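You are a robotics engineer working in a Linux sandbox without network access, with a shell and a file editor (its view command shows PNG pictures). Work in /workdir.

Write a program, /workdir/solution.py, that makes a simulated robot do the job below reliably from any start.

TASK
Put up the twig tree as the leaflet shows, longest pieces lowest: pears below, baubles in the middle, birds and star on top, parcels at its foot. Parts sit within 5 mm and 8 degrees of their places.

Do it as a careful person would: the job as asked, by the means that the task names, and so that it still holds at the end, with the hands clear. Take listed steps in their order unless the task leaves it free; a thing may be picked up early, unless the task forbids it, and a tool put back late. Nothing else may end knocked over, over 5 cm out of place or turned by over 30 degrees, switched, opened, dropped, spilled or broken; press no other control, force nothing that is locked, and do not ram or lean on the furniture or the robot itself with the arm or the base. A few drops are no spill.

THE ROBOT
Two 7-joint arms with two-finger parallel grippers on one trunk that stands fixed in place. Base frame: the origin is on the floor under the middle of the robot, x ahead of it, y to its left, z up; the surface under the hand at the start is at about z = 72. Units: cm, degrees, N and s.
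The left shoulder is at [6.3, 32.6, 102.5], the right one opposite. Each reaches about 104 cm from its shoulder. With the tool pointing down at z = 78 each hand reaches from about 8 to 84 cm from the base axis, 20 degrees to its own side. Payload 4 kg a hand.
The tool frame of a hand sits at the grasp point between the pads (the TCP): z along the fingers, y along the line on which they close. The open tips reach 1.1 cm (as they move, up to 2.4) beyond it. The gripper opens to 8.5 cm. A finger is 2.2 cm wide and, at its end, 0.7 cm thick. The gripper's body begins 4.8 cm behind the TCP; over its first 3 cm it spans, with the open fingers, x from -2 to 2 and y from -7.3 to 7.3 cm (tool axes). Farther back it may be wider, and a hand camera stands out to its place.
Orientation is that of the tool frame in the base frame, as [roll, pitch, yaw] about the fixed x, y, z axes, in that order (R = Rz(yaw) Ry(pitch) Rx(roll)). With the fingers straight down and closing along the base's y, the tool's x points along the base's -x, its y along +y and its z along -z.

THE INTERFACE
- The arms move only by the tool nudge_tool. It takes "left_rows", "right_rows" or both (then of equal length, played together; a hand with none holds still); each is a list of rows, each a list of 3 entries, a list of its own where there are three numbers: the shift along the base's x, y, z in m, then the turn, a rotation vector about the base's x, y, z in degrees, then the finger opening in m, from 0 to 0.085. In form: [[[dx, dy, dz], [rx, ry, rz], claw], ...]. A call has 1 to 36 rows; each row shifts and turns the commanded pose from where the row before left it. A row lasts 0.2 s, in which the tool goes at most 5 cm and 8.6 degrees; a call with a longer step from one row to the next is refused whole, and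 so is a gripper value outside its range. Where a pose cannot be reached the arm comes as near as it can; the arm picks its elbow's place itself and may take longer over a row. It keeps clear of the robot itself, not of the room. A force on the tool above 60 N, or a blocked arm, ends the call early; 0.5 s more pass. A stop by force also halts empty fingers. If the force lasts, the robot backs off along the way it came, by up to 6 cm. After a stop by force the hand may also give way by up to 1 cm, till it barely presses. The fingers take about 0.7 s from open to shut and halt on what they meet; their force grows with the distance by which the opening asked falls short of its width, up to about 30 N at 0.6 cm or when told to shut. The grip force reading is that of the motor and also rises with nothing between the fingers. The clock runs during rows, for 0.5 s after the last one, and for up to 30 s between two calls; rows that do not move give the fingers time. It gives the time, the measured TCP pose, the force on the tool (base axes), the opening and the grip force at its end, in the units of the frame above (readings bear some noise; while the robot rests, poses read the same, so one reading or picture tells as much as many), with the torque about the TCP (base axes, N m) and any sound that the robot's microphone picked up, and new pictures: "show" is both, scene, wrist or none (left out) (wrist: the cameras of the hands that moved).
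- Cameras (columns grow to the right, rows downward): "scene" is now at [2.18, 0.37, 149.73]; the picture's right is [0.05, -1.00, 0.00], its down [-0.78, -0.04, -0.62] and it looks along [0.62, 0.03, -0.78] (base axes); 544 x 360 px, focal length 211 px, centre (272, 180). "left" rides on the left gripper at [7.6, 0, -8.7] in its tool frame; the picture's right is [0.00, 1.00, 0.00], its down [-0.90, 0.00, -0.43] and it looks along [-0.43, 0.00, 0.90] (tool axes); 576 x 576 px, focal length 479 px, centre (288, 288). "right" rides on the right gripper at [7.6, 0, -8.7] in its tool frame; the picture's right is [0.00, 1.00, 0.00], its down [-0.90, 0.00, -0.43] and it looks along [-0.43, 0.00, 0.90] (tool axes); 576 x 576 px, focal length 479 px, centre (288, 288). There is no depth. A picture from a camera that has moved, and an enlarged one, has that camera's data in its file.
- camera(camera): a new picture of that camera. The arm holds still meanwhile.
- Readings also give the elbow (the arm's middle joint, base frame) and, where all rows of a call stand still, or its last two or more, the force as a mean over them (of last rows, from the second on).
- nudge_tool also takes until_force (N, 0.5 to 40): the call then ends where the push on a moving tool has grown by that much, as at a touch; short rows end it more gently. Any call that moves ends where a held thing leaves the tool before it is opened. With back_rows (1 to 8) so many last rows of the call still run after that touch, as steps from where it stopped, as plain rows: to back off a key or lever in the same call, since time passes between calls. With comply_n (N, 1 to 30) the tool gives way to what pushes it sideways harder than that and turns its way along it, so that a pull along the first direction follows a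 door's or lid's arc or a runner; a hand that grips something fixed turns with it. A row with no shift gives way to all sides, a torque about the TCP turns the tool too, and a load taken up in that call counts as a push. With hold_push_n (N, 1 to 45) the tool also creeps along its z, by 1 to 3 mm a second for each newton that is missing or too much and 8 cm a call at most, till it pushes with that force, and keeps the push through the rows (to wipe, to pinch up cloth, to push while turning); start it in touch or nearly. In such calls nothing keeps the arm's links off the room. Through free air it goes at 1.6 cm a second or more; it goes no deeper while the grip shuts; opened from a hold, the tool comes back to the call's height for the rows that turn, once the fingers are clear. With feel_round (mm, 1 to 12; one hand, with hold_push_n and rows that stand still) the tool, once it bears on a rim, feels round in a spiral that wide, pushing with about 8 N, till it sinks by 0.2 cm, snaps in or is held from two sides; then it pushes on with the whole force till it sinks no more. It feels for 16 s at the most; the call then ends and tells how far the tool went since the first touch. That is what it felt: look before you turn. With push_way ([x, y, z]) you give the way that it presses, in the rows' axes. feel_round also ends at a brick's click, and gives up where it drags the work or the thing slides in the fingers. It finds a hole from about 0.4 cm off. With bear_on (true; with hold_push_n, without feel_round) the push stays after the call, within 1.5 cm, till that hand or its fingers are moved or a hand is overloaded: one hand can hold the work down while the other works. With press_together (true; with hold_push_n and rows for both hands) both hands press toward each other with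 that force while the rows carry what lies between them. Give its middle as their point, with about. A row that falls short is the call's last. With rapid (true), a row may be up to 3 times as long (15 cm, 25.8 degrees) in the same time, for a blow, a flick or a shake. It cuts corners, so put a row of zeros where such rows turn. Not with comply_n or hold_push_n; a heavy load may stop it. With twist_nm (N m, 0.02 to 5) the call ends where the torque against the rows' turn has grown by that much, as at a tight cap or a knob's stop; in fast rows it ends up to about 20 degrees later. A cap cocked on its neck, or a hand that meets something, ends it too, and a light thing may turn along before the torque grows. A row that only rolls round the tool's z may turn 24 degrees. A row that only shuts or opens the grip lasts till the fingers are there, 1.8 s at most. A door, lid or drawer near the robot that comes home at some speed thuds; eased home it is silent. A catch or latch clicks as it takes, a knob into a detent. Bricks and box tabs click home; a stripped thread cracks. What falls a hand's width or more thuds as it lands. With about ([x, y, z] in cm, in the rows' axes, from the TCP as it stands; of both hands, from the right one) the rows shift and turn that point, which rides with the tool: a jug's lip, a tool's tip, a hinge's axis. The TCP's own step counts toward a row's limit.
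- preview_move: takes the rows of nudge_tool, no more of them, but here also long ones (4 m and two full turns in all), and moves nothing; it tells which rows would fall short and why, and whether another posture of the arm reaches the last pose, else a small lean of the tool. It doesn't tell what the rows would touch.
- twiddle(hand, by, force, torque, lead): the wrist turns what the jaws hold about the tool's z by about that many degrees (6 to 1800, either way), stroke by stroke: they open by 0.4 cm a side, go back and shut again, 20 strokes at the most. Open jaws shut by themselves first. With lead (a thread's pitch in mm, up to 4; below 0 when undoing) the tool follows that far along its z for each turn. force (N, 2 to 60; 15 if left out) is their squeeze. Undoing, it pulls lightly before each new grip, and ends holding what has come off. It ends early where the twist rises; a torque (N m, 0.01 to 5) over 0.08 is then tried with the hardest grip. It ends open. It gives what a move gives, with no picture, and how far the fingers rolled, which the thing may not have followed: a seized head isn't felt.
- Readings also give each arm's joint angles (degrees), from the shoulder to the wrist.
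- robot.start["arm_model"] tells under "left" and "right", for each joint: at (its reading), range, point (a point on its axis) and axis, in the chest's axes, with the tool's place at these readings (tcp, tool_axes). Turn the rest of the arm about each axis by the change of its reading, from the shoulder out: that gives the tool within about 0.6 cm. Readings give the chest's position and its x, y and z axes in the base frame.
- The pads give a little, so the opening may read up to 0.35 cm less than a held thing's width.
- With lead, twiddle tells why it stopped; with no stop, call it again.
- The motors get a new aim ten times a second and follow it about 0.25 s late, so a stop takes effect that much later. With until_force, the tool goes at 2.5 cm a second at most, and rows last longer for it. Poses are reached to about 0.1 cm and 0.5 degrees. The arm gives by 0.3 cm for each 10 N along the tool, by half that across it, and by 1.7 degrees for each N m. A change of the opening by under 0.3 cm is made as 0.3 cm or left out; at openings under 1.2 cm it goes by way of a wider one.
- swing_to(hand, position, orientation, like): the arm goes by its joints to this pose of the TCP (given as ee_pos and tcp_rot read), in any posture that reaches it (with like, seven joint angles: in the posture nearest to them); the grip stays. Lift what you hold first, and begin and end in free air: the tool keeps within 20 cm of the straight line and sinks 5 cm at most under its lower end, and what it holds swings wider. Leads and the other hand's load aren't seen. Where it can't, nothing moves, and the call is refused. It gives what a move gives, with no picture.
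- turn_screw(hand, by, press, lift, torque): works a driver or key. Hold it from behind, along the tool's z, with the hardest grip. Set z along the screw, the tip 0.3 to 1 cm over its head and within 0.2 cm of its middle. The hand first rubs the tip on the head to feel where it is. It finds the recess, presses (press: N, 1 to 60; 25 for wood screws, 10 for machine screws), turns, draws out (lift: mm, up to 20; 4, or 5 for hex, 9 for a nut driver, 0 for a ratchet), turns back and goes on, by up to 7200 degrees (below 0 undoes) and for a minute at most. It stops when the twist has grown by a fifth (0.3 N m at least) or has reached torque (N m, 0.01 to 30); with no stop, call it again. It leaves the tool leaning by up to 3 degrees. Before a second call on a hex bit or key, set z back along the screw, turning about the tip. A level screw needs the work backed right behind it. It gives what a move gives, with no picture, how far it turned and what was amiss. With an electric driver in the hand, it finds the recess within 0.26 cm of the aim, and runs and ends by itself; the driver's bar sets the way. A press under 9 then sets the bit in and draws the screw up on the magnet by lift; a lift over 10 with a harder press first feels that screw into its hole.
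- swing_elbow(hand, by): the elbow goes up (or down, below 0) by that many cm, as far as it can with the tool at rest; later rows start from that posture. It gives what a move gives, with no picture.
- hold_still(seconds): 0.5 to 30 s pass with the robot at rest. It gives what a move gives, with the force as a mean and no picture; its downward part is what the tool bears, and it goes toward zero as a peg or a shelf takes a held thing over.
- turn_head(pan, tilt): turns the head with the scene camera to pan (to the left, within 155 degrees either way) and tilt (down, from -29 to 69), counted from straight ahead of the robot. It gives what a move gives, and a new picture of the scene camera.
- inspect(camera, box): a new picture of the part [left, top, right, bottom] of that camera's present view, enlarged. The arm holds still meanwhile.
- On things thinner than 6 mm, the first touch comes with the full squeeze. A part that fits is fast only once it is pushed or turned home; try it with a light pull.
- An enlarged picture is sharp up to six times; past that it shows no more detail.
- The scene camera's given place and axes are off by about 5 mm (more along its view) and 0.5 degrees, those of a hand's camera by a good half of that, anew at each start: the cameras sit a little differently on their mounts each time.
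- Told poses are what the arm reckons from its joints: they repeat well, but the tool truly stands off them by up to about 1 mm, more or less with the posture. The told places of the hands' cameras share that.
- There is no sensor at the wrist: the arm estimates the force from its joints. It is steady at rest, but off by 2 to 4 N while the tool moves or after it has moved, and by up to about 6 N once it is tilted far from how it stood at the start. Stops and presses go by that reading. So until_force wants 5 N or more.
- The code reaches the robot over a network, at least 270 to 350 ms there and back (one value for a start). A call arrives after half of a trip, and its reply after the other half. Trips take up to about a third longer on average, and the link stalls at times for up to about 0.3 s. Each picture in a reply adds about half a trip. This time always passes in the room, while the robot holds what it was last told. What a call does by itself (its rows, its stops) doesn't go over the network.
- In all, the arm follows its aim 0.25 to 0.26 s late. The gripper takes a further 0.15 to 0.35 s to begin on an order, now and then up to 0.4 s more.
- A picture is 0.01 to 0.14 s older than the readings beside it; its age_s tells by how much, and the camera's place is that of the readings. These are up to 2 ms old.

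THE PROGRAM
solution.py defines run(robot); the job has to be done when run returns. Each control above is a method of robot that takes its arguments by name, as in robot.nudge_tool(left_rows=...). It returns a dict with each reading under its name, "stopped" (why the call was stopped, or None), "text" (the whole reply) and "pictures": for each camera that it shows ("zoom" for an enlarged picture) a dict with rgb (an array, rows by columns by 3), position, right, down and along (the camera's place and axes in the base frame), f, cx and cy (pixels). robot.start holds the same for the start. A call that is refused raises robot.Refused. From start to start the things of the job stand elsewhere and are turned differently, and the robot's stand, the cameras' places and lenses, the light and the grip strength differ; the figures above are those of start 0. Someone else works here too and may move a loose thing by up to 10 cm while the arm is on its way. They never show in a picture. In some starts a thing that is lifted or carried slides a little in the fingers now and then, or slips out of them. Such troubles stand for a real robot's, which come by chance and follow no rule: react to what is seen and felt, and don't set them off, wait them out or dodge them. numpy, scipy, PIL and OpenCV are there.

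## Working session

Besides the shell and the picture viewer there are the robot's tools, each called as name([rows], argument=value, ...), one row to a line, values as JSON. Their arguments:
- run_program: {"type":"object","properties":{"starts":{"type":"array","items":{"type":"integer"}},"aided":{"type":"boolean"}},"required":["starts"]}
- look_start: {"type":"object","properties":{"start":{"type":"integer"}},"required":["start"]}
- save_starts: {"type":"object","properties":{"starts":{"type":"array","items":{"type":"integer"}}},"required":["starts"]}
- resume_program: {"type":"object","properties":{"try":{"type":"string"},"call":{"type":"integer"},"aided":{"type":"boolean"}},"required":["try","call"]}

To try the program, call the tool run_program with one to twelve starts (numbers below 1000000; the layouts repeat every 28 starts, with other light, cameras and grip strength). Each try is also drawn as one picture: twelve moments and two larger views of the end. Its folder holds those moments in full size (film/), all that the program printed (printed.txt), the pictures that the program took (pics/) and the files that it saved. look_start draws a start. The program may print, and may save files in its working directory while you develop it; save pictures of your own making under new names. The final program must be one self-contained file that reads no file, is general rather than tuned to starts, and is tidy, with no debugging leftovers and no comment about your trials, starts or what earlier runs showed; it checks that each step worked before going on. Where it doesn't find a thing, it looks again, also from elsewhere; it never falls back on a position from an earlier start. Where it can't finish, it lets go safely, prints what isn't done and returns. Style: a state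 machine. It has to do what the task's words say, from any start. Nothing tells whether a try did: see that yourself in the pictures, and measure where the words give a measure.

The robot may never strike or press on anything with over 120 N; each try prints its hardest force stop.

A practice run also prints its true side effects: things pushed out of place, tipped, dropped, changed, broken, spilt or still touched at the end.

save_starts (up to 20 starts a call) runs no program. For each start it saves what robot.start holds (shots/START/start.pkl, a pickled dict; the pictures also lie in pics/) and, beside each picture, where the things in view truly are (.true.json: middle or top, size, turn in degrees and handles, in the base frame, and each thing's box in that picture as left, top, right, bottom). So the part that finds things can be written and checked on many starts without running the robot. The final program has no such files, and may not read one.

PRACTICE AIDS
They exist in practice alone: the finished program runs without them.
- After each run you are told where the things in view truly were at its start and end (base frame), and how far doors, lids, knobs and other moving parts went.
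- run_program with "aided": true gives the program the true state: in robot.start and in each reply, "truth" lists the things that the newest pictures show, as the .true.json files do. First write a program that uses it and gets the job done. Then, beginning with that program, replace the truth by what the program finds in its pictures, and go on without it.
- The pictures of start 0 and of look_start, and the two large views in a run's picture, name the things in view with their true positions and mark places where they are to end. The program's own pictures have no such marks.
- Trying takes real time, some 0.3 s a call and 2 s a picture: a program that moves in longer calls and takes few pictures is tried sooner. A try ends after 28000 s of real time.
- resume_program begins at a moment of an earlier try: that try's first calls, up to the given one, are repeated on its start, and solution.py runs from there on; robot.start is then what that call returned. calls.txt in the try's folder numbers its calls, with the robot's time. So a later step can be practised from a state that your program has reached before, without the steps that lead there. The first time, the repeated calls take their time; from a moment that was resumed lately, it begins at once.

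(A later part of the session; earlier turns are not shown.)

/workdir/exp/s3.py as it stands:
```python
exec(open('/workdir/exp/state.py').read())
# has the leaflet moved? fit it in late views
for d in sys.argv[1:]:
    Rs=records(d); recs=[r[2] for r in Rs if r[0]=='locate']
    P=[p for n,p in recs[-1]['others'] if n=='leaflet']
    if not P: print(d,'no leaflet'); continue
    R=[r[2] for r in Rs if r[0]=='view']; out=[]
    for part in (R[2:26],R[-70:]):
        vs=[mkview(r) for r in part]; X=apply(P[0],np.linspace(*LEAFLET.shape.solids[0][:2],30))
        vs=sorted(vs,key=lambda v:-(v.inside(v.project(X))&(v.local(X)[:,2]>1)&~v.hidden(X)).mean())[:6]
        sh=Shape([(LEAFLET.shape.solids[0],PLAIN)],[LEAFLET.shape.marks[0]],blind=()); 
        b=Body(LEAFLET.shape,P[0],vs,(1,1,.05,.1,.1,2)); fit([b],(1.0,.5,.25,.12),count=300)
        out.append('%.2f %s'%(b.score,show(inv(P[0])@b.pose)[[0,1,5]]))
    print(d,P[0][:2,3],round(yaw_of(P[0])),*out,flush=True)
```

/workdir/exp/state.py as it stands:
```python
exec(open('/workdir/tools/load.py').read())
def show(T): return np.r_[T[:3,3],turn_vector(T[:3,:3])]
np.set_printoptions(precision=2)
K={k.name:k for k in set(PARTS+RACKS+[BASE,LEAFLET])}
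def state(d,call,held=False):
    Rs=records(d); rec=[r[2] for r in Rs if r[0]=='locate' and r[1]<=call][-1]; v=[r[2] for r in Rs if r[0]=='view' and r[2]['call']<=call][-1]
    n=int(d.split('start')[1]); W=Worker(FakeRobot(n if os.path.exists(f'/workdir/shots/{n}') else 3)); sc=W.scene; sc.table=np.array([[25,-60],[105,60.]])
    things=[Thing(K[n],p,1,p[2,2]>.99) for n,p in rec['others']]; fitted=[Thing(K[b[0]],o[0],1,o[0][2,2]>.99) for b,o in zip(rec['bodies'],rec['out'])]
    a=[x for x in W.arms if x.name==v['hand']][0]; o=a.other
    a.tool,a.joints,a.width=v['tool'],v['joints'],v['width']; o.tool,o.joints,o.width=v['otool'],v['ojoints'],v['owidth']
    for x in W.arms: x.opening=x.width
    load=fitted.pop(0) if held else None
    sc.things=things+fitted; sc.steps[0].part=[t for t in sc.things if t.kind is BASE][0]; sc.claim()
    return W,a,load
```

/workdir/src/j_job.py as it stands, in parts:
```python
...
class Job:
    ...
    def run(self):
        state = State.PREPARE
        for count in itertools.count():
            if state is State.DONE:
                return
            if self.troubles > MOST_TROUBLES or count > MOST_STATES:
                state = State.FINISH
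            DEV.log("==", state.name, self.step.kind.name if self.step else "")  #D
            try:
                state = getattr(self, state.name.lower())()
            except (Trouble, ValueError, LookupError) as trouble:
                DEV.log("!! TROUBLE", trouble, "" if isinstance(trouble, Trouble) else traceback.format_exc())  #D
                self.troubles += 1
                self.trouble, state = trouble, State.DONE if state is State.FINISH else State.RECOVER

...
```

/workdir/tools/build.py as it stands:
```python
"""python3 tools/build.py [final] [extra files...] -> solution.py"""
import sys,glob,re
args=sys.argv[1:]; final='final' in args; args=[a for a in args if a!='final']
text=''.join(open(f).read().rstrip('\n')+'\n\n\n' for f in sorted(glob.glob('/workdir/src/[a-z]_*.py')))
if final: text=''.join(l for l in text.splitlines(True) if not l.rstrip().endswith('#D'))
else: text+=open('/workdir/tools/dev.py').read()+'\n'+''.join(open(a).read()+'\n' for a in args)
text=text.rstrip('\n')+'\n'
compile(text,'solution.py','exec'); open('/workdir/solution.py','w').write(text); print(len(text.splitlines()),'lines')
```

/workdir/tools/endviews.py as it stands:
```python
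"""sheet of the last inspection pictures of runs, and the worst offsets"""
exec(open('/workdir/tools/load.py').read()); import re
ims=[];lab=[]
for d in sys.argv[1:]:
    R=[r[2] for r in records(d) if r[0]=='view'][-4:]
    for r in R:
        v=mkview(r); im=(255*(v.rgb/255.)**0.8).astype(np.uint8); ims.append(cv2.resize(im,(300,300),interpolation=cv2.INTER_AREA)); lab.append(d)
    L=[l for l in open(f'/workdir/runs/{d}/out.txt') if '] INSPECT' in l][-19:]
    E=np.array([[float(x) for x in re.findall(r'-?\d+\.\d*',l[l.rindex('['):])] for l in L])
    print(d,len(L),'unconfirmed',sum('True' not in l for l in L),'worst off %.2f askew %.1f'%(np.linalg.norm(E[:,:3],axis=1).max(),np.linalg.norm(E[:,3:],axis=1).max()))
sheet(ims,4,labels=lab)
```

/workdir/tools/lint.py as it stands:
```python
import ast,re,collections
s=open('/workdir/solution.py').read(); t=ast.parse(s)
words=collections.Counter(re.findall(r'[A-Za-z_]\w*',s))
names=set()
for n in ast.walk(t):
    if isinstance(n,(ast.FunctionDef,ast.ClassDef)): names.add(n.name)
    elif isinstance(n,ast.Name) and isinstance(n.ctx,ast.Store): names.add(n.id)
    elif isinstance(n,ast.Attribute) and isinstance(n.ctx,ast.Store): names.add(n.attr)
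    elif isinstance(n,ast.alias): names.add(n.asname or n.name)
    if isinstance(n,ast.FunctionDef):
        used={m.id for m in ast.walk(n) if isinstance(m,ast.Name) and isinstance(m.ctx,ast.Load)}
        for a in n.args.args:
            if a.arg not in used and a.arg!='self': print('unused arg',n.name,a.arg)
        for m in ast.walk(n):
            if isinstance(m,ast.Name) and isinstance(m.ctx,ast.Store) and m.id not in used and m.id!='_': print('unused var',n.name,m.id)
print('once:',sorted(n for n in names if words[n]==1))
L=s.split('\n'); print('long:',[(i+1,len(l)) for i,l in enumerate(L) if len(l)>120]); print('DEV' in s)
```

run_program(starts=[384,385,386,387,388,389,390,391,392,393,394,395])

```text
start 384: the program ran to its end; ended at 1339 s after 594 calls; force stops 0; side effects: none; picture: runs/039_start384/film.png
truly, at the start (base frame, cm): tree base middle [67.2, -5.0, 74.6], turned -90.0 degrees; tiny parcel middle [50.2, -34.7, 73.2], turned 145.0 degrees; tiny parcel middle [67.0, -34.4, 73.2], turned 76.0 degrees; tiny parcel middle [46.8, -19.4, 73.2], turned 74.0 degrees; long trunk piece middle [71.9, -20.5, 76.6], turned -90.0 degrees; long branch middle [66.8, 11.7, 73.4], turned 117.0 degrees; tree pear middle [72.6, -29.9, 73.9], turned -84.0 degrees; long branch middle [80.2, 27.1, 73.1], turned 2.0 degrees; tree pear middle [73.7, -36.4, 73.9], turned -107.0 degrees; medium trunk piece middle [42.0, -12.1, 75.3], turned -91.0 degrees; medium branch middle [79.4, 7.7, 72.9], turned 70.0 degrees; tree bauble middle [80.3, -30.6, 73.2], turned -72.0 degrees; medium branch middle [54.4, -1.8, 73.3], turned -138.0 degrees; tree bauble middle [64.0, -46.2, 73.2], turned -54.0 degrees; short trunk piece middle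 [64.5, -20.5, 75.2], turned -90.0 degrees; short branch middle [54.1, 18.0, 74.0], turned -17.0 degrees
truly, at the end (base frame, cm): tree base middle [58.1, -1.2, 74.6], turned -96.0 degrees; tiny parcel middle [55.6, 3.9, 74.6], turned -96.0 degrees; tiny parcel middle [52.6, -0.7, 74.6], turned -5.0 degrees; tiny parcel middle [54.7, -5.6, 74.6], turned 175.0 degrees; long trunk piece middle [58.2, -1.2, 79.6], turned -96.0 degrees; long branch middle [57.5, -7.3, 84.8], turned -96.0 degrees; tree pear middle [57.2, -11.2, 88.6], turned -106.0 degrees; long branch middle [58.8, 4.9, 84.8], turned 84.0 degrees; tree pear middle [59.2, 8.9, 88.6], turned -104.0 degrees; medium trunk piece middle [58.2, -1.2, 85.3], turned 174.0 degrees; medium branch middle [63.3, -1.7, 89.9], turned -6.0 degrees; tree bauble middle [50.0, -0.4, 92.9], turned 46.0 degrees; medium branch middle [53.0, -0.7, 89.9], turned 174.0 degrees; tree bauble middle [66.3, -2.0, 92.9], turned -77.0 degrees; short trunk piece middle [58.2, -1.2, 89.6], turned -96.0 degrees; short branch middle [57.8, -5.4, 93.5], turned -96.0 degrees
The tree is up.

start 385: the program ran to its end; ended at 1207 s after 568 calls; force stops 0; side effects: none; picture: runs/039_start385/film.png
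truly, at the start (base frame, cm): tree base middle [60.1, -7.1, 74.6], turned -90.0 degrees; tiny parcel middle [38.6, -25.0, 73.2], turned -104.0 degrees; tiny parcel middle [46.2, -40.5, 73.2], turned -79.0 degrees; tiny parcel middle [53.9, -28.8, 73.2], turned 36.0 degrees; long trunk piece middle [64.4, -21.9, 76.6], turned -89.0 degrees; long branch middle [56.9, 7.5, 73.1], turned 5.0 degrees; tree pear middle [68.1, -29.5, 73.9], turned 148.0 degrees; long branch middle [41.9, 19.7, 73.1], turned 105.0 degrees; tree pear middle [62.1, -42.9, 73.9], turned -71.0 degrees; medium trunk piece middle [49.7, -22.1, 75.9], turned -89.0 degrees; medium branch middle [71.2, 3.1, 73.3], turned -162.0 degrees; tree bauble middle [74.4, -28.7, 73.2], turned -73.0 degrees; medium branch middle [55.4, 33.0, 72.9], turned 125.0 degrees; tree bauble middle [76.8, -35.6, 73.2], turned -103.0 degrees; short trunk piece middle [57.0, -22.0, 75.2], turned -89.0 degrees; short branch middle [48.2, -0.5, 73.1], turned -12.0 degrees
truly, at the end (base frame, cm): tree base middle [56.6, -3.7, 74.6], turned -90.0 degrees; tiny parcel middle [53.6, 1.0, 74.6], turned 179.0 degrees; tiny parcel middle [51.0, -3.7, 74.6], turned -180.0 degrees; tiny parcel middle [53.6, -8.6, 74.6], turned 0.0 degrees; long trunk piece middle [56.7, -3.7, 79.6], turned 90.0 degrees; long branch middle [56.7, -9.8, 84.8], turned -90.0 degrees; tree pear middle [56.6, 6.5, 88.6], turned -176.0 degrees; long branch middle [56.6, 2.4, 84.8], turned 90.0 degrees; tree pear middle [56.7, -13.8, 88.6], turned 78.0 degrees; medium trunk piece middle [56.7, -3.7, 85.3], turned 180.0 degrees; medium branch middle [51.5, -3.8, 89.9], turned -180.0 degrees; tree bauble middle [64.9, -3.8, 92.9], turned -55.0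 degrees; medium branch middle [61.8, -3.7, 89.9], turned 0.0 degrees; tree bauble middle [48.5, -3.7, 92.9], turned -30.0 degrees; short trunk piece middle [56.7, -3.7, 89.6], turned -90.0 degrees; short branch middle [56.7, 0.4, 93.5], turned 90.0 degrees
The tree is up.

start 386: the program ran to its end; ended at 1533 s after 667 calls; force stops 0; side effects: none; picture: runs/039_start386/film.png
truly, at the start (base frame, cm): tree base middle [61.1, 15.0, 74.6], turned 0.0 degrees; tiny parcel middle [40.9, -10.5, 73.2], turned -167.0 degrees; tiny parcel middle [45.3, -18.2, 73.2], turned 157.0 degrees; tiny parcel middle [64.4, -17.8, 73.2], turned -175.0 degrees; long trunk piece middle [65.7, -2.0, 76.6], turned -91.0 degrees; long branch middle [55.7, 47.0, 73.1], turned 145.0 degrees; tree pear middle [53.0, -9.0, 73.9], turned 19.0 degrees; long branch middle [43.2, 19.5, 73.1], turned -114.0 degrees; tree pear middle [66.8, -28.1, 73.9], turned -39.0 degrees; medium trunk piece middle [39.2, -2.0, 75.3], turned -81.0 degrees; tree bauble middle [68.5, -13.0, 73.2], turned -60.0 degrees; medium branch middle [70.2, 32.2, 74.9], turned 114.0 degrees; tree bauble middle [81.6, -15.1, 73.2], turned -110.0 degrees; short trunk piece middle [58.4, -1.9, 75.2], turned -91.0 degrees; short branch middle [44.1, 7.5, 73.1], turned -97.0 degrees; tree bird middle [62.5, -9.9, 73.4], turned -81.0 degrees
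truly, at the end (base frame, cm): tree base middle [47.2, 12.8, 74.6], turned 0.0 degrees; tiny parcel middle [42.4, 9.9, 74.6], turned -90.0 degrees; tiny parcel middle [47.2, 7.2, 74.6], turned -91.0 degrees; tiny parcel middle [52.0, 9.8, 74.6], turned 179.0 degrees; long trunk piece middle [47.2, 12.8, 79.6], turned -1.0 degrees; long branch middle [41.1, 12.9, 84.8], turned 179.0 degrees; tree pear middle [57.4, 12.7, 88.6], turned 128.0 degrees; long branch middle [53.3, 12.8, 84.8], turned -1.0 degrees; tree pear middle [37.1, 13.0, 88.6], turned -163.0 degrees; medium trunk piece middle [47.3, 12.8, 85.3], turned -91.0 degrees; medium branch middle [47.2, 7.7, 89.9], turned -91.0 degrees; tree bauble middle [47.1, 4.6, 92.9], turned -172.0 degrees; medium branch middle [47.3, 18.0, 89.9], turned 89.0 degrees; tree bauble middle [47.4, 21.0, 92.9], turned -44.0 degrees; short trunk piece middle [47.2, 12.8, 89.6], turned 179.0 degrees; short branch middle [43.1, 12.9, 93.5], turned 179.0 degrees
The tree is up.

start 387: the program ran to its end; ended at 1310 s after 581 calls; force stops 0; side effects: none; picture: runs/039_start387/film.png
truly, at the start (base frame, cm): tree base middle [63.0, 1.9, 74.6], turned -89.0 degrees; tiny parcel middle [40.1, -23.4, 73.2], turned 66.0 degrees; tiny parcel middle [45.3, -29.0, 73.2], turned -143.0 degrees; tiny parcel middle [38.0, -17.5, 73.2], turned -76.0 degrees; long trunk piece middle [64.8, -23.4, 73.0], turned 9.0 degrees; long branch middle [85.7, 31.9, 73.1], turned 55.0 degrees; tree pear middle [72.4, -30.5, 73.0], turned -3.0 degrees; long branch middle [44.7, 29.9, 73.1], turned 135.0 degrees; tree pear middle [64.5, -40.2, 73.9], turned -77.0 degrees; medium trunk piece middle [39.7, -7.1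, 75.3], turned -18.0 degrees; medium branch middle [76.7, 21.1, 73.1], turned 118.0 degrees; tree bauble middle [78.5, -27.2, 73.2], turned -69.0 degrees; medium branch middle [57.4, 43.2, 72.9], turned 42.0 degrees; tree bauble middle [56.4, -27.5, 73.2], turned 32.0 degrees; short trunk piece middle [59.6, -12.7, 75.2], turned -98.0 degrees; short branch middle [39.7, 8.7, 73.1], turned 33.0 degrees
truly, at the end (base frame, cm): tree base middle [55.1, 4.0, 74.6], turned -89.0 degrees; tiny parcel middle [52.0, 8.7, 74.6], turned 91.0 degrees; tiny parcel middle [49.5, 3.8, 74.6], turned 91.0 degrees; tiny parcel middle [52.3, -0.9, 74.6], turned -178.0 degrees; long trunk piece middle [55.1, 4.0, 79.6], turned -89.0 degrees; long branch middle [55.0, 10.1, 84.8], turned 91.0 degrees; tree pear middle [55.0, 14.1, 88.6], turned 3.0 degrees; long branch middle [55.2, -2.1, 84.8], turned -89.0 degrees; tree pear middle [55.3, -6.1, 88.6], turned 85.0 degrees; medium trunk piece middle [55.1, 4.0, 85.3], turned 0.0 degrees; medium branch middle [50.0, 3.9, 89.9], turned -179.0 degrees; tree bauble middle [63.3, 4.0, 92.9], turned -28.0 degrees; medium branch middle [60.3, 4.0, 89.9], turned 0.0 degrees; tree bauble middle [47.0, 3.9, 92.9], turned 58.0 degrees; short trunk piece middle [55.1, 4.0, 89.6], turned -90.0 degrees; short branch middle [55.1, -0.2, 93.5], turned -90.0 degrees
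The tree is up.

start 388: the program ran to its end; ended at 1199 s after 559 calls; force stops 0; side effects: none; picture: runs/039_start388/film.png
truly, at the start (base frame, cm): tree base middle [51.8, -0.2, 74.6], turned 175.0 degrees; tiny parcel middle [48.4, -38.2, 73.2], turned 38.0 degrees; tiny parcel middle [37.5, -29.0, 73.2], turned -115.0 degrees; tiny parcel middle [43.3, -24.4, 73.2], turned 118.0 degrees; long trunk piece middle [66.9, -15.5, 76.6], turned -90.0 degrees; long branch middle [67.9, 1.3, 73.1], turned 153.0 degrees; tree pear middle [67.3, -22.9, 73.9], turned -47.0 degrees; long branch middle [33.5, 11.8, 73.1], turned -25.0 degrees; tree pear middle [65.0, -42.5, 73.9], turned 83.0 degrees; medium trunk piece middle [52.2, -15.5, 75.9], turned -90.0 degrees; medium branch middle [44.4, 23.3, 73.3], turned 40.0 degrees; tree bauble middle [63.3, -30.3, 73.2], turned -72.0 degrees; medium branch middle [76.5, 30.6, 72.9], turned 129.0 degrees; tree bauble middle [75.2, -39.2, 73.2], turned 23.0 degrees; short trunk piece middle [72.9, -7.7, 74.6], turned 143.0 degrees; short branch middle [53.2, 34.5, 73.1], turned -103.0 degrees
truly, at the end (base frame, cm): tree base middle [51.8, -0.2, 74.6], turned 175.0 degrees; tiny parcel middle [56.8, 2.5, 74.6], turned -5.0 degrees; tiny parcel middle [52.3, 5.4, 74.6], turned -95.0 degrees; tiny parcel middle [47.3, 3.3, 74.6], turned 84.0 degrees; long trunk piece middle [51.8, -0.2, 79.6], turned -6.0 degrees; long branch middle [57.8, -0.8, 84.8], turned -6.0 degrees; tree pear middle [61.8, -1.1, 88.6], turned -108.0 degrees; long branch middle [45.7, 0.4, 84.8], turned 174.0 degrees; tree pear middle [41.7, 0.9, 88.6], turned 83.0 degrees; medium trunk piece middle [51.8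, -0.2, 85.3], turned -97.0 degrees; medium branch middle [51.1, -5.3, 89.9], turned -97.0 degrees; tree bauble middle [52.7, 8.0, 92.9], turned -163.0 degrees; medium branch middle [52.4, 4.9, 89.9], turned 83.0 degrees; tree bauble middle [50.8, -8.3, 92.9], turned -23.0 degrees; short trunk piece middle [51.8, -0.2, 89.6], turned 173.0 degrees; short branch middle [55.9, -0.7, 93.5], turned -7.0 degrees
The tree is up.

start 389: the program ran to its end; ended at 1245 s after 566 calls; force stops 0; side effects: none; picture: runs/039_start389/film.png
truly, at the start (base frame, cm): tree base middle [65.2, 7.0, 74.6], turned 26.0 degrees; tiny parcel middle [46.6, -25.0, 73.2], turned -127.0 degrees; tiny parcel middle [57.7, -33.6, 73.2], turned -107.0 degrees; tiny parcel middle [33.7, -3.9, 73.2], turned 113.0 degrees; long trunk piece middle [66.1, -11.9, 76.6], turned -94.0 degrees; long branch middle [43.8, 12.8, 73.1], turned 59.0 degrees; tree pear middle [68.6, -22.2, 73.9], turned -160.0 degrees; long branch middle [61.4, 35.1, 75.7], turned 91.0 degrees; tree pear middle [74.0, -34.6, 73.9], turned -114.0 degrees; medium trunk piece middle [46.9, -10.6, 75.3], turned 1.0 degrees; medium branch middle [61.9, 45.6, 73.3], turned 129.0 degrees; tree bauble middle [74.8, -20.6, 73.2], turned -83.0 degrees; medium branch middle [74.4, 33.5, 72.9], turned 139.0 degrees; tree bauble middle [80.1, -22.9, 73.2], turned -128.0 degrees; short trunk piece middle [58.7, -11.4, 75.2], turned -94.0 degrees; short branch middle [43.8, 39.1, 73.1], turned 133.0 degrees
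truly, at the end (base frame, cm): tree base middle [53.9, 5.2, 74.6], turned 32.0 degrees; tiny parcel middle [51.4, 0.1, 74.6], turned 31.0 degrees; tiny parcel middle [56.9, 0.5, 74.6], turned -149.0 degrees; tiny parcel middle [59.6, 5.1, 74.6], turned -148.0 degrees; long trunk piece middle [53.9, 5.2, 79.6], turned -149.0 degrees; long branch middle [48.7, 2.0, 84.8], turned -149.0 degrees; tree pear middle [62.6, 10.4, 88.6], turned 140.0 degrees; long branch middle [59.2, 8.3, 84.8], turned 31.0 degrees; tree pear middle [45.3, -0.1, 88.6], turned 26.0 degrees; medium trunk piece middle [53.9, 5.2, 85.3], turned 121.0 degrees; medium branch middle [56.6, 0.8, 89.9], turned -59.0 degrees; tree bauble middle [49.8, 12.2, 92.9], turned -80.0 degrees; medium branch middle [51.3, 9.6, 89.9], turned 121.0 degrees; tree bauble middle [58.1, -1.8, 92.9], turned -144.0 degrees; short trunk piece middle [53.9, 5.2, 89.6], turned 31.0 degrees; short branch middle [50.3, 3.0, 93.5], turned -149.0 degrees
The tree is up.

start 390: the program ran to its end; ended at 1106 s after 529 calls; force stops 0; side effects: none; picture: runs/039_start390/film.png
truly, at the start (base frame, cm): tree base middle [59.2, -0.8, 74.6], turned 54.0 degrees; tiny parcel middle [52.1, -31.6, 73.2], turned -133.0 degrees; tiny parcel middle [58.8, -33.8, 73.2], turned 108.0 degrees; tiny parcel middle [46.8, -23.9, 73.2], turned 8.0 degrees; long trunk piece middle [68.5, -15.6, 76.0], turned 14.0 degrees; long branch middle [60.5, 12.8, 72.9], turned 165.0 degrees; tree pear middle [64.9, -30.0, 73.9], turned 175.0 degrees; long branch middle [40.3, 25.8, 73.1], turned 157.0 degrees; tree pear middle [69.5, -41.8, 73.9], turned 130.0 degrees; medium trunk piece middle [42.6, -12.6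, 75.3], turned 57.0 degrees; medium branch middle [42.1, 1.5, 72.9], turned -138.0 degrees; tree bauble middle [78.7, -29.5, 73.2], turned -64.0 degrees; medium branch middle [79.9, 28.8, 73.3], turned -135.0 degrees; tree bauble middle [83.3, -37.3, 73.2], turned -85.0 degrees; short trunk piece middle [59.5, -20.5, 75.2], turned -90.0 degrees; short branch middle [63.9, 25.0, 73.1], turned 27.0 degrees
truly, at the end (base frame, cm): tree base middle [59.2, -0.8, 74.6], turned 54.0 degrees; tiny parcel middle [58.8, -6.4, 74.6], turned 144.0 degrees; tiny parcel middle [63.8, -4.1, 74.6], turned -37.0 degrees; tiny parcel middle [64.4, 1.4, 74.6], turned -126.0 degrees; long trunk piece middle [59.2, -0.8, 79.6], turned 54.0 degrees; long branch middle [62.8, 4.1, 84.8], turned 54.0 degrees; tree pear middle [53.2, -8.9, 88.6], turned 115.0 degrees; long branch middle [55.6, -5.7, 84.8], turned -126.0 degrees; tree pear middle [65.2, 7.4, 88.6], turned -107.0 degrees; medium trunk piece middle [59.2, -0.8, 85.3], turned 143.0 degrees; medium branch middle [63.3, -3.8, 89.9], turned -37.0 degrees; tree bauble middle [65.8, -5.6, 92.9], turned -55.0 degrees; medium branch middle [55.1, 2.3, 89.9], turned 143.0 degrees; tree bauble middle [52.7, 4.2, 92.9], turned -55.0 degrees; short trunk piece middle [59.2, -0.8, 89.6], turned -127.0 degrees; short branch middle [56.7, -4.1, 93.5], turned -127.0 degrees
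The tree is up.

start 391: the program ran to its end; ended at 1318 s after 595 calls; force stops 0; side effects: none; picture: runs/039_start391/film.png
truly, at the start (base frame, cm): tree base middle [63.5, -6.8, 74.6], turned -177.0 degrees; tiny parcel middle [48.0, -27.3, 73.2], turned 112.0 degrees; tiny parcel middle [47.8, -36.5, 73.2], turned -14.0 degrees; tiny parcel middle [33.6, -18.6, 73.2], turned -47.0 degrees; long trunk piece middle [66.9, -20.5, 76.6], turned -90.0 degrees; long branch middle [51.8, 33.0, 73.1], turned 146.0 degrees; tree pear middle [63.9, -29.9, 73.9], turned -38.0 degrees; long branch middle [74.8, 32.4, 73.1], turned -108.0 degrees; tree pear middle [54.7, -35.1, 73.9], turned -147.0 degrees; medium trunk piece middle [41.4, -17.5, 75.3], turned -164.0 degrees; medium branch middle [67.8, 10.8, 72.9], turned 12.0 degrees; tree bauble middle [75.3, -29.1, 73.2], turned 166.0 degrees; medium branch middle [50.8, 11.6, 73.3], turned -10.0 degrees; tree bauble middle [73.8, -39.5, 73.2], turned 119.0 degrees; short trunk piece middle [59.5, -20.5, 75.2], turned -90.0 degrees; short branch middle [50.6, -12.4, 73.1], turned -3.0 degrees
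truly, at the end (base frame, cm): tree base middle [57.6, -1.5, 74.6], turned -179.0 degrees; tiny parcel middle [62.4, 1.6, 74.6], turned -179.0 degrees; tiny parcel middle [57.5, 4.1, 74.6], turned 91.0 degrees; tiny parcel middle [52.7, 1.4, 74.6], turned -88.0 degrees; long trunk piece middle [57.6, -1.5, 79.6], turned -178.0 degrees; long branch middle [63.7, -1.3, 84.8], turned 2.0 degrees; tree pear middle [47.6, -1.7, 88.6], turned -89.0 degrees; long branch middle [51.5, -1.6, 84.8], turned -178.0 degrees; tree pear middle [67.8, -1.1, 88.6], turned 115.0 degrees; medium trunk piece middle [57.6, -1.5, 85.3], turned -88.0 degrees; medium branch middle [57.8, -6.6, 89.9], turned -88.0 degrees; tree bauble middle [57.9, -9.6, 92.9], turned -177.0 degrees; medium branch middle [57.5, 3.7, 89.9], turned 92.0 degrees; tree bauble middle [57.3, 6.7, 92.9], turned 100.0 degrees; short trunk piece middle [57.6, -1.5, 89.6], turned -178.0 degrees; short branch middle [61.8, -1.3, 93.5], turned 2.0 degrees
The tree is up.

start 392: the program ran to its end; ended at 1319 s after 606 calls; force stops 0; side effects: none; picture: runs/039_start392/film.png
truly, at the start (base frame, cm): tree base middle [64.8, 12.7, 74.6], turned -92.0 degrees; tiny parcel middle [53.6, -21.6, 73.2], turned 170.0 degrees; tiny parcel middle [48.6, -27.9, 73.2], turned -141.0 degrees; tiny parcel middle [48.5, -0.5, 73.2], turned -41.0 degrees; long trunk piece middle [72.3, 2.7, 73.0], turned 25.0 degrees; long branch middle [57.8, 28.0, 73.1], turned -173.0 degrees; tree pear middle [68.6, -17.8, 73.9], turned 125.0 degrees; long branch middle [70.7, 53.4, 73.1], turned 63.0 degrees; tree pear middle [69.5, -23.4, 73.9], turned -37.0 degrees; medium trunk piece middle [58.8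, -5.7, 75.9], turned -86.0 degrees; medium branch middle [46.1, 14.8, 72.9], turned -110.0 degrees; tree bauble middle [85.5, -16.5, 73.2], turned -118.0 degrees; medium branch middle [83.6, 37.6, 73.3], turned -156.0 degrees; tree bauble middle [74.8, -17.3, 73.2], turned 82.0 degrees; short trunk piece middle [66.1, -5.1, 75.2], turned -86.0 degrees; short branch middle [67.4, 27.8, 73.1], turned -58.0 degrees
truly, at the end (base frame, cm): tree base middle [47.1, 12.8, 74.6], turned -91.0 degrees; tiny parcel middle [44.2, 17.7, 74.6], turned -91.0 degrees; tiny parcel middle [41.5, 12.9, 74.6], turned 90.0 degrees; tiny parcel middle [44.2, 8.0, 74.6], turned -90.0 degrees; long trunk piece middle [47.2, 12.8, 79.6], turned -91.0 degrees; long branch middle [47.1, 6.7, 84.8], turned -91.0 degrees; tree pear middle [47.0, 2.7, 88.6], turned 101.0 degrees; long branch middle [47.3, 18.9, 84.8], turned 89.0 degrees; tree pear middle [47.3, 22.9, 88.6], turned -105.0 degrees; medium trunk piece middle [47.2, 12.8, 85.3], turned -1.0 degrees; medium branch middle [42.0, 12.9, 89.9], turned 179.0 degrees; tree bauble middle [39.0, 13.0, 92.9], turned -64.0 degrees; medium branch middle [52.3, 12.7, 89.9], turned -1.0 degrees; tree bauble middle [55.3, 12.7, 92.9], turned -131.0 degrees; short trunk piece middle [47.2, 12.8, 89.6], turned -91.0 degrees; short branch middle [47.3, 17.0, 93.5], turned 89.0 degrees
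The tree is up.

start 393: the program ran to its end; ended at 1300 s after 590 calls; force stops 0; side effects: none; picture: runs/039_start393/film.png
truly, at the start (base frame, cm): tree base middle [43.1, 7.2, 74.6], turned 158.0 degrees; tiny parcel middle [52.2, -31.7, 73.2], turned -6.0 degrees; tiny parcel middle [48.1, -41.6, 73.2], turned -179.0 degrees; tiny parcel middle [53.3, -23.0, 73.2], turned -100.0 degrees; long trunk piece middle [65.6, -15.6, 76.0], turned 176.0 degrees; long branch middle [36.1, 32.7, 73.1], turned -69.0 degrees; tree pear middle [61.4, -22.8, 73.9], turned -84.0 degrees; long branch middle [40.8, 23.6, 73.1], turned 167.0 degrees; tree pear middle [65.4, -30.8, 73.9], turned -170.0 degrees; medium trunk piece middle [42.4, -10.4, 75.3], turned 51.0 degrees; medium branch middle [71.2, 23.9, 75.7], turned -90.0 degrees; tree bauble middle [67.3, -24.4, 73.2], turned -73.0 degrees; medium branch middle [73.0, -1.2, 72.9], turned -134.0 degrees; tree bauble middle [73.1, -16.6, 73.2], turned -90.0 degrees; short trunk piece middle [60.1, -10.2, 75.2], turned -90.0 degrees; short branch middle [62.5, 21.8, 73.1], turned 68.0 degrees
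truly, at the end (base frame, cm): tree base middle [43.1, 7.2, 74.6], turned 158.0 degrees; tiny parcel middle [48.6, 8.2, 74.6], turned -23.0 degrees; tiny parcel middle [45.2, 12.5, 74.6], turned -22.0 degrees; tiny parcel middle [39.8, 11.8, 74.6], turned 67.0 degrees; long trunk piece middle [43.1, 7.2, 79.6], turned -22.0 degrees; long branch middle [37.4, 9.6, 84.8], turned 158.0 degrees; tree pear middle [33.8, 11.1, 88.6], turned -15.0 degrees; long branch middle [48.7, 4.9, 84.8], turned -22.0 degrees; tree pear middle [52.4, 3.4, 88.6], turned 18.0 degrees; medium trunk piece middle [43.1, 7.2, 85.3], turned -112.0 degrees; medium branch middle [45.0, 12.0, 89.9], turned 68.0 degrees; tree bauble middle [46.2, 14.9, 92.9], turned -28.0 degrees; medium branch middle [41.1, 2.5, 89.9], turned -112.0 degrees; tree bauble middle [40.0, -0.3, 92.9], turned 31.0 degrees; short trunk piece middle [43.1, 7.2, 89.6], turned 158.0 degrees; short branch middle [39.2, 8.8, 93.5], turned 158.0 degrees
The tree is up.

start 394: the program ran to its end; ended at 1173 s after 552 calls; force stops 0; side effects: none; picture: runs/039_start394/film.png
truly, at the start (base frame, cm): tree base middle [58.3, -1.1, 74.6], turned -85.0 degrees; tiny parcel middle [48.6, -28.5, 73.2], turned -73.0 degrees; tiny parcel middle [37.8, -27.8, 73.2], turned 55.0 degrees; tiny parcel middle [54.2, -24.3, 73.2], turned -94.0 degrees; long trunk piece middle [66.7, -16.0, 76.6], turned -92.0 degrees; long branch middle [66.7, 14.9, 73.1], turned -74.0 degrees; tree pear middle [66.3, -22.8, 73.9], turned -27.0 degrees; long branch middle [42.4, 5.7, 73.1], turned 130.0 degrees; tree pear middle [63.6, -29.2, 73.9], turned 44.0 degrees; medium trunk piece middle [52.0, -15.5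, 75.9], turned -92.0 degrees; medium branch middle [81.2, 33.2, 72.9], turned 9.0 degrees; tree bauble middle [71.4, -26.3, 73.2], turned -82.0 degrees; medium branch middle [58.5, 41.7, 73.3], turned 13.0 degrees; tree bauble middle [84.9, -29.5, 73.2], turned -51.0 degrees; short trunk piece middle [59.3, -15.8, 75.2], turned -92.0 degrees; short branch middle [43.0, -11.7, 73.1], turned 159.0 degrees
truly, at the end (base frame, cm): tree base middle [58.3, -1.1, 74.6], turned -85.0 degrees; tiny parcel middle [55.0, 3.5, 74.6], turned 5.0 degrees; tiny parcel middle [52.7, -1.5, 74.6], turned -86.0 degrees; tiny parcel middle [55.8, -6.1, 74.6], turned -176.0 degrees; long trunk piece middle [58.4, -1.1, 79.6], turned 95.0 degrees; long branch middle [57.8, 5.0, 84.8], turned 95.0 degrees; tree pear middle [59.3, -11.1, 88.6], turned -170.0 degrees; long branch middle [58.9, -7.1, 84.8], turned -85.0 degrees; tree pear middle [57.4, 9.0, 88.6], turned -26.0 degrees; medium trunk piece middle [58.4, -1.0, 85.3], turned -174.0 degrees; medium branch middle [63.5, -0.5, 89.9], turned 6.0 degrees; tree bauble middle [50.2, -1.9, 92.9], turned -102.0 degrees; medium branch middle [53.2, -1.6, 89.9], turned -174.0 degrees; tree bauble middle [66.5, -0.2, 92.9], turned -11.0 degrees; short trunk piece middle [58.4, -1.0, 89.6], turned -84.0 degrees; short branch middle [58.0, 3.1, 93.5], turned 96.0 degrees
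The tree is up.

start 395: the program ran to its end; ended at 1173 s after 557 calls; force stops 0; side effects: none; picture: runs/039_start395/film.png
truly, at the start (base frame, cm): tree base middle [47.3, -8.0, 74.6], turned -3.0 degrees; tiny parcel middle [43.7, -24.0, 73.2], turned 123.0 degrees; tiny parcel middle [68.4, -53.2, 73.2], turned -160.0 degrees; tiny parcel middle [54.7, -34.9, 73.2], turned 168.0 degrees; long trunk piece middle [71.9, -25.5, 76.6], turned -90.0 degrees; long branch middle [54.6, 5.3, 73.1], turned -15.0 degrees; tree pear middle [69.3, -36.5, 73.9], turned -101.0 degrees; long branch middle [55.6, 26.3, 73.1], turned 94.0 degrees; tree pear middle [70.3, -45.0, 73.9], turned 135.0 degrees; medium trunk piece middle [51.2, -26.6, 75.3], turned -91.0 degrees; medium branch middle [77.1, 5.1, 72.9], turned 57.0 degrees; medium branch middle [57.5, -14.4, 73.3], turned 83.0 degrees; tree bauble middle [85.8, -40.7, 73.2], turned -58.0 degrees; short trunk piece middle [72.8, -15.1, 74.6], turned -20.0 degrees; short branch middle [43.6, 2.6, 73.1], turned -70.0 degrees; short branch middle [63.9, 6.0, 73.1], turned -144.0 degrees
truly, at the end (base frame, cm): tree base middle [47.3, -8.0, 74.6], turned -3.0 degrees; tiny parcel middle [42.4, -10.8, 74.6], turned -93.0 degrees; tiny parcel middle [47.0, -13.6, 74.6], turned 177.0 degrees; tiny parcel middle [51.9, -11.3, 74.6], turned 177.0 degrees; long trunk piece middle [47.3, -8.0, 79.6], turned -3.0 degrees; long branch middle [41.2, -7.7, 84.8], turned 177.0 degrees; tree pear middle [37.2, -7.5, 88.6], turned -68.0 degrees; long branch middle [53.4, -8.4, 84.8], turned -3.0 degrees; tree pear middle [57.4, -8.6, 88.6], turned -175.0 degrees; medium trunk piece middle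 [47.3, -8.0, 85.3], turned -93.0 degrees; medium branch middle [47.6, -2.9, 89.9], turned 87.0 degrees; tree bauble middle [47.7, 0.1, 92.9], turned -147.0 degrees; medium branch middle [47.0, -13.2, 89.9], turned -93.0 degrees; tree bauble middle [46.9, -16.2, 92.9], turned -23.0 degrees; short trunk piece middle [47.3, -8.0, 89.6], turned -4.0 degrees; short branch middle [51.5, -8.3, 93.5], turned -4.0 degrees
The tree is up.
```

```bash
cd /workdir; cp -r src src_039; R=$(ls runs | grep ^039); for d in $R; do grep "TROUBLE" runs/$d/out.txt | cut -c1-110 | sed "s/^/${d#039_start} /; s/r[0-9]* c[0-9]*//; s/!! TROUBLE//"; done; python3 exp/s3.py $R | awk '{printf "%s ", $0; print ""}' | cut -c1-12,26-90; python3 tools/endviews.py $R; df -h /workdir | tail -1
```

```text
384 [231 532s ]  the long branch is not where it was 
386 [135 356s ]  the fingers missed the white parcel 
386 [138 362s ]  the white parcel is not where it was 
386 [281 674s ]  a move was stopped: stopped in row 8 (left hand): the held thing left the tool
386 [533 1224s ]  the pear does not go in 
387 [228 542s ]  the fingers missed the long branch 
387 [231 552s ]  the long branch is not where it was 
388 [317 662s ]  a move was stopped: stopped in row 4 (left hand): the held thing left the tool;
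389 [375 825s ]  the short branch has moved too close to the fingers that hold it 
391 [339 751s ]  the short branch is not where it was 
392 [114 276s ]  the medium branch is not where it was 
393 [279 594s ]  the medium branch is not where it was 
393 [442 944s ]  the pear is not where it was 
394 [338 708s ]  a move was stopped: stopped in row 1 (left hand): the held thing left the tool;
039_start384] 0 0.63 [0.04 0.06 0.14] 0.84 [-0.13 -0.46 -0.04] 
039_start385] 0 0.61 [ 0.03  0.   -0.14] 0.59 [-0.01 -0.59 -0.17] 
039_start386] 0 0.88 [-0.11  0.16  0.23] 0.60 [ 0.1  -0.13  0.96] 
039_start387] 0 0.70 [-0.14 -0.05  0.03] 0.72 [ 0.02 -0.21 -0.02] 
039_start388] -1 0.51 [-0.08 -0.05 -0.46] 0.56 [ 0.21  0.03 -0.06] 
039_start389] 1 0.40 [0.13 0.08 0.88] 0.63 [ 0.12 -0.6   0.02] 
039_start390] 0 0.44 [-0.05 -0.08  0.83] 0.75 [-0.03  0.13 -0.06] 
039_start39199] -1 0.58 [ 0.02 -0.17 -0.4 ] 0.70 [0.18 0.04 0.18] 
039_start392] 0 0.66 [-0.18 -0.06  0.1 ] 0.43 [ 0.1   0.21 -0.45] 
039_start393] 0 0.49 [-0.07 -0.05 -0.05] 0.72 [ 0.22  0.53 -0.22] 
039_start394] 0 0.59 [-0.09 -0.06 -0.09] 0.73 [-0.02  0.   -0.05] 
039_start3954 ] 1 0.55 [-0.08 -0.04 -0.19] 0.54 [0.26 0.21 0.57] 
039_start384 19 unconfirmed 0 worst off 0.13 askew 2.0
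039_start385 19 unconfirmed 0 worst off 0.15 askew 1.6
039_start386 19 unconfirmed 0 worst off 0.14 askew 1.8
039_start387 19 unconfirmed 0 worst off 0.15 askew 1.6
039_start388 19 unconfirmed 0 worst off 0.13 askew 1.8
039_start389 19 unconfirmed 0 worst off 0.13 askew 2.0
039_start390 19 unconfirmed 0 worst off 0.14 askew 2.2
039_start391 19 unconfirmed 0 worst off 0.21 askew 2.4
039_start392 19 unconfirmed 0 worst off 0.17 askew 1.9
039_start393 19 unconfirmed 0 worst off 0.17 askew 1.8
039_start394 19 unconfirmed 0 worst off 0.18 askew 1.8
039_start395 19 unconfirmed 0 worst off 0.14 askew 2.2
/dev/vda        252G   29G   53G  35% /
```

```bash
cd /workdir; python3 tools/build.py final; python3 tools/lint.py; wc solution.py; grep -n "DEV\|#D\|open(\|pickle\|truth" solution.py; grep -n "#" solution.py | grep -v "# -----" | cut -c1-150
```

```text
2804 lines
once: ['carry', 'choose', 'finish', 'look_again', 'make_room', 'move_base', 'pick_up', 'prepare', 'rearrange', 'recover', 'verify']
long: []
False
  2804  16915 141090 solution.py
31:# Geometry. Lengths are in cm, angles in degrees; a pose is a 4 x 4 matrix.
242:# The shapes of the kit and of the gripper. A part's origin is the face it is seated on, z is up.
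394:# The kinds of things, how each may be held, and the steps of the leaflet.
579:SMALL = PARCELS + ORNAMENTS  # These can stand on their foot, and their turn is hard to see from afar.
620:# Pictures, and fitting shapes to the edges in them.
626:WELL_FITTED, CONFIRMED, DOUBTFUL = 0.62, 0.5, 0.4  # Shares of an outline that lie on edges.
627:GLIMPSE = 25  # Fewer points of an outline tell nothing.
933:# Finding things: paints in the pictures, their evidence in space, and a search for each kind's pose.
936:PLAUSIBLE, LIKELY, SURE = 0.2, 0.35, 0.45  # Merits of a sighting.
937:SPAN = 67  # The survey covers the table so far to either side.
938:GLARE = 238  # A pixel this bright in all three colours has lost its tint.
939:# Paint, weight, then the mean and the spread of (magenta, warmth, brightness), taken against the table's.
1065:            votes[WHITE] += 0.7 * counts[PLAIN]  # In the shade, white has the tint of the table.
1238:# The arms: kinematics, and the robot's controls.
1509:# Keeping clear of things, and finding ways through the air.
1649:# What is known about the table.
1757:# Choosing holds, meeting places, viewpoints and free spots. Costs are in no unit; inf means "not possible".
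2094:# What the two arms can do: move about, look, take, hand over, seat and put down.
2123:    # Moving.
2197:    # Looking.
2350:    # Handling.
2556:# The job, as a state machine.
```

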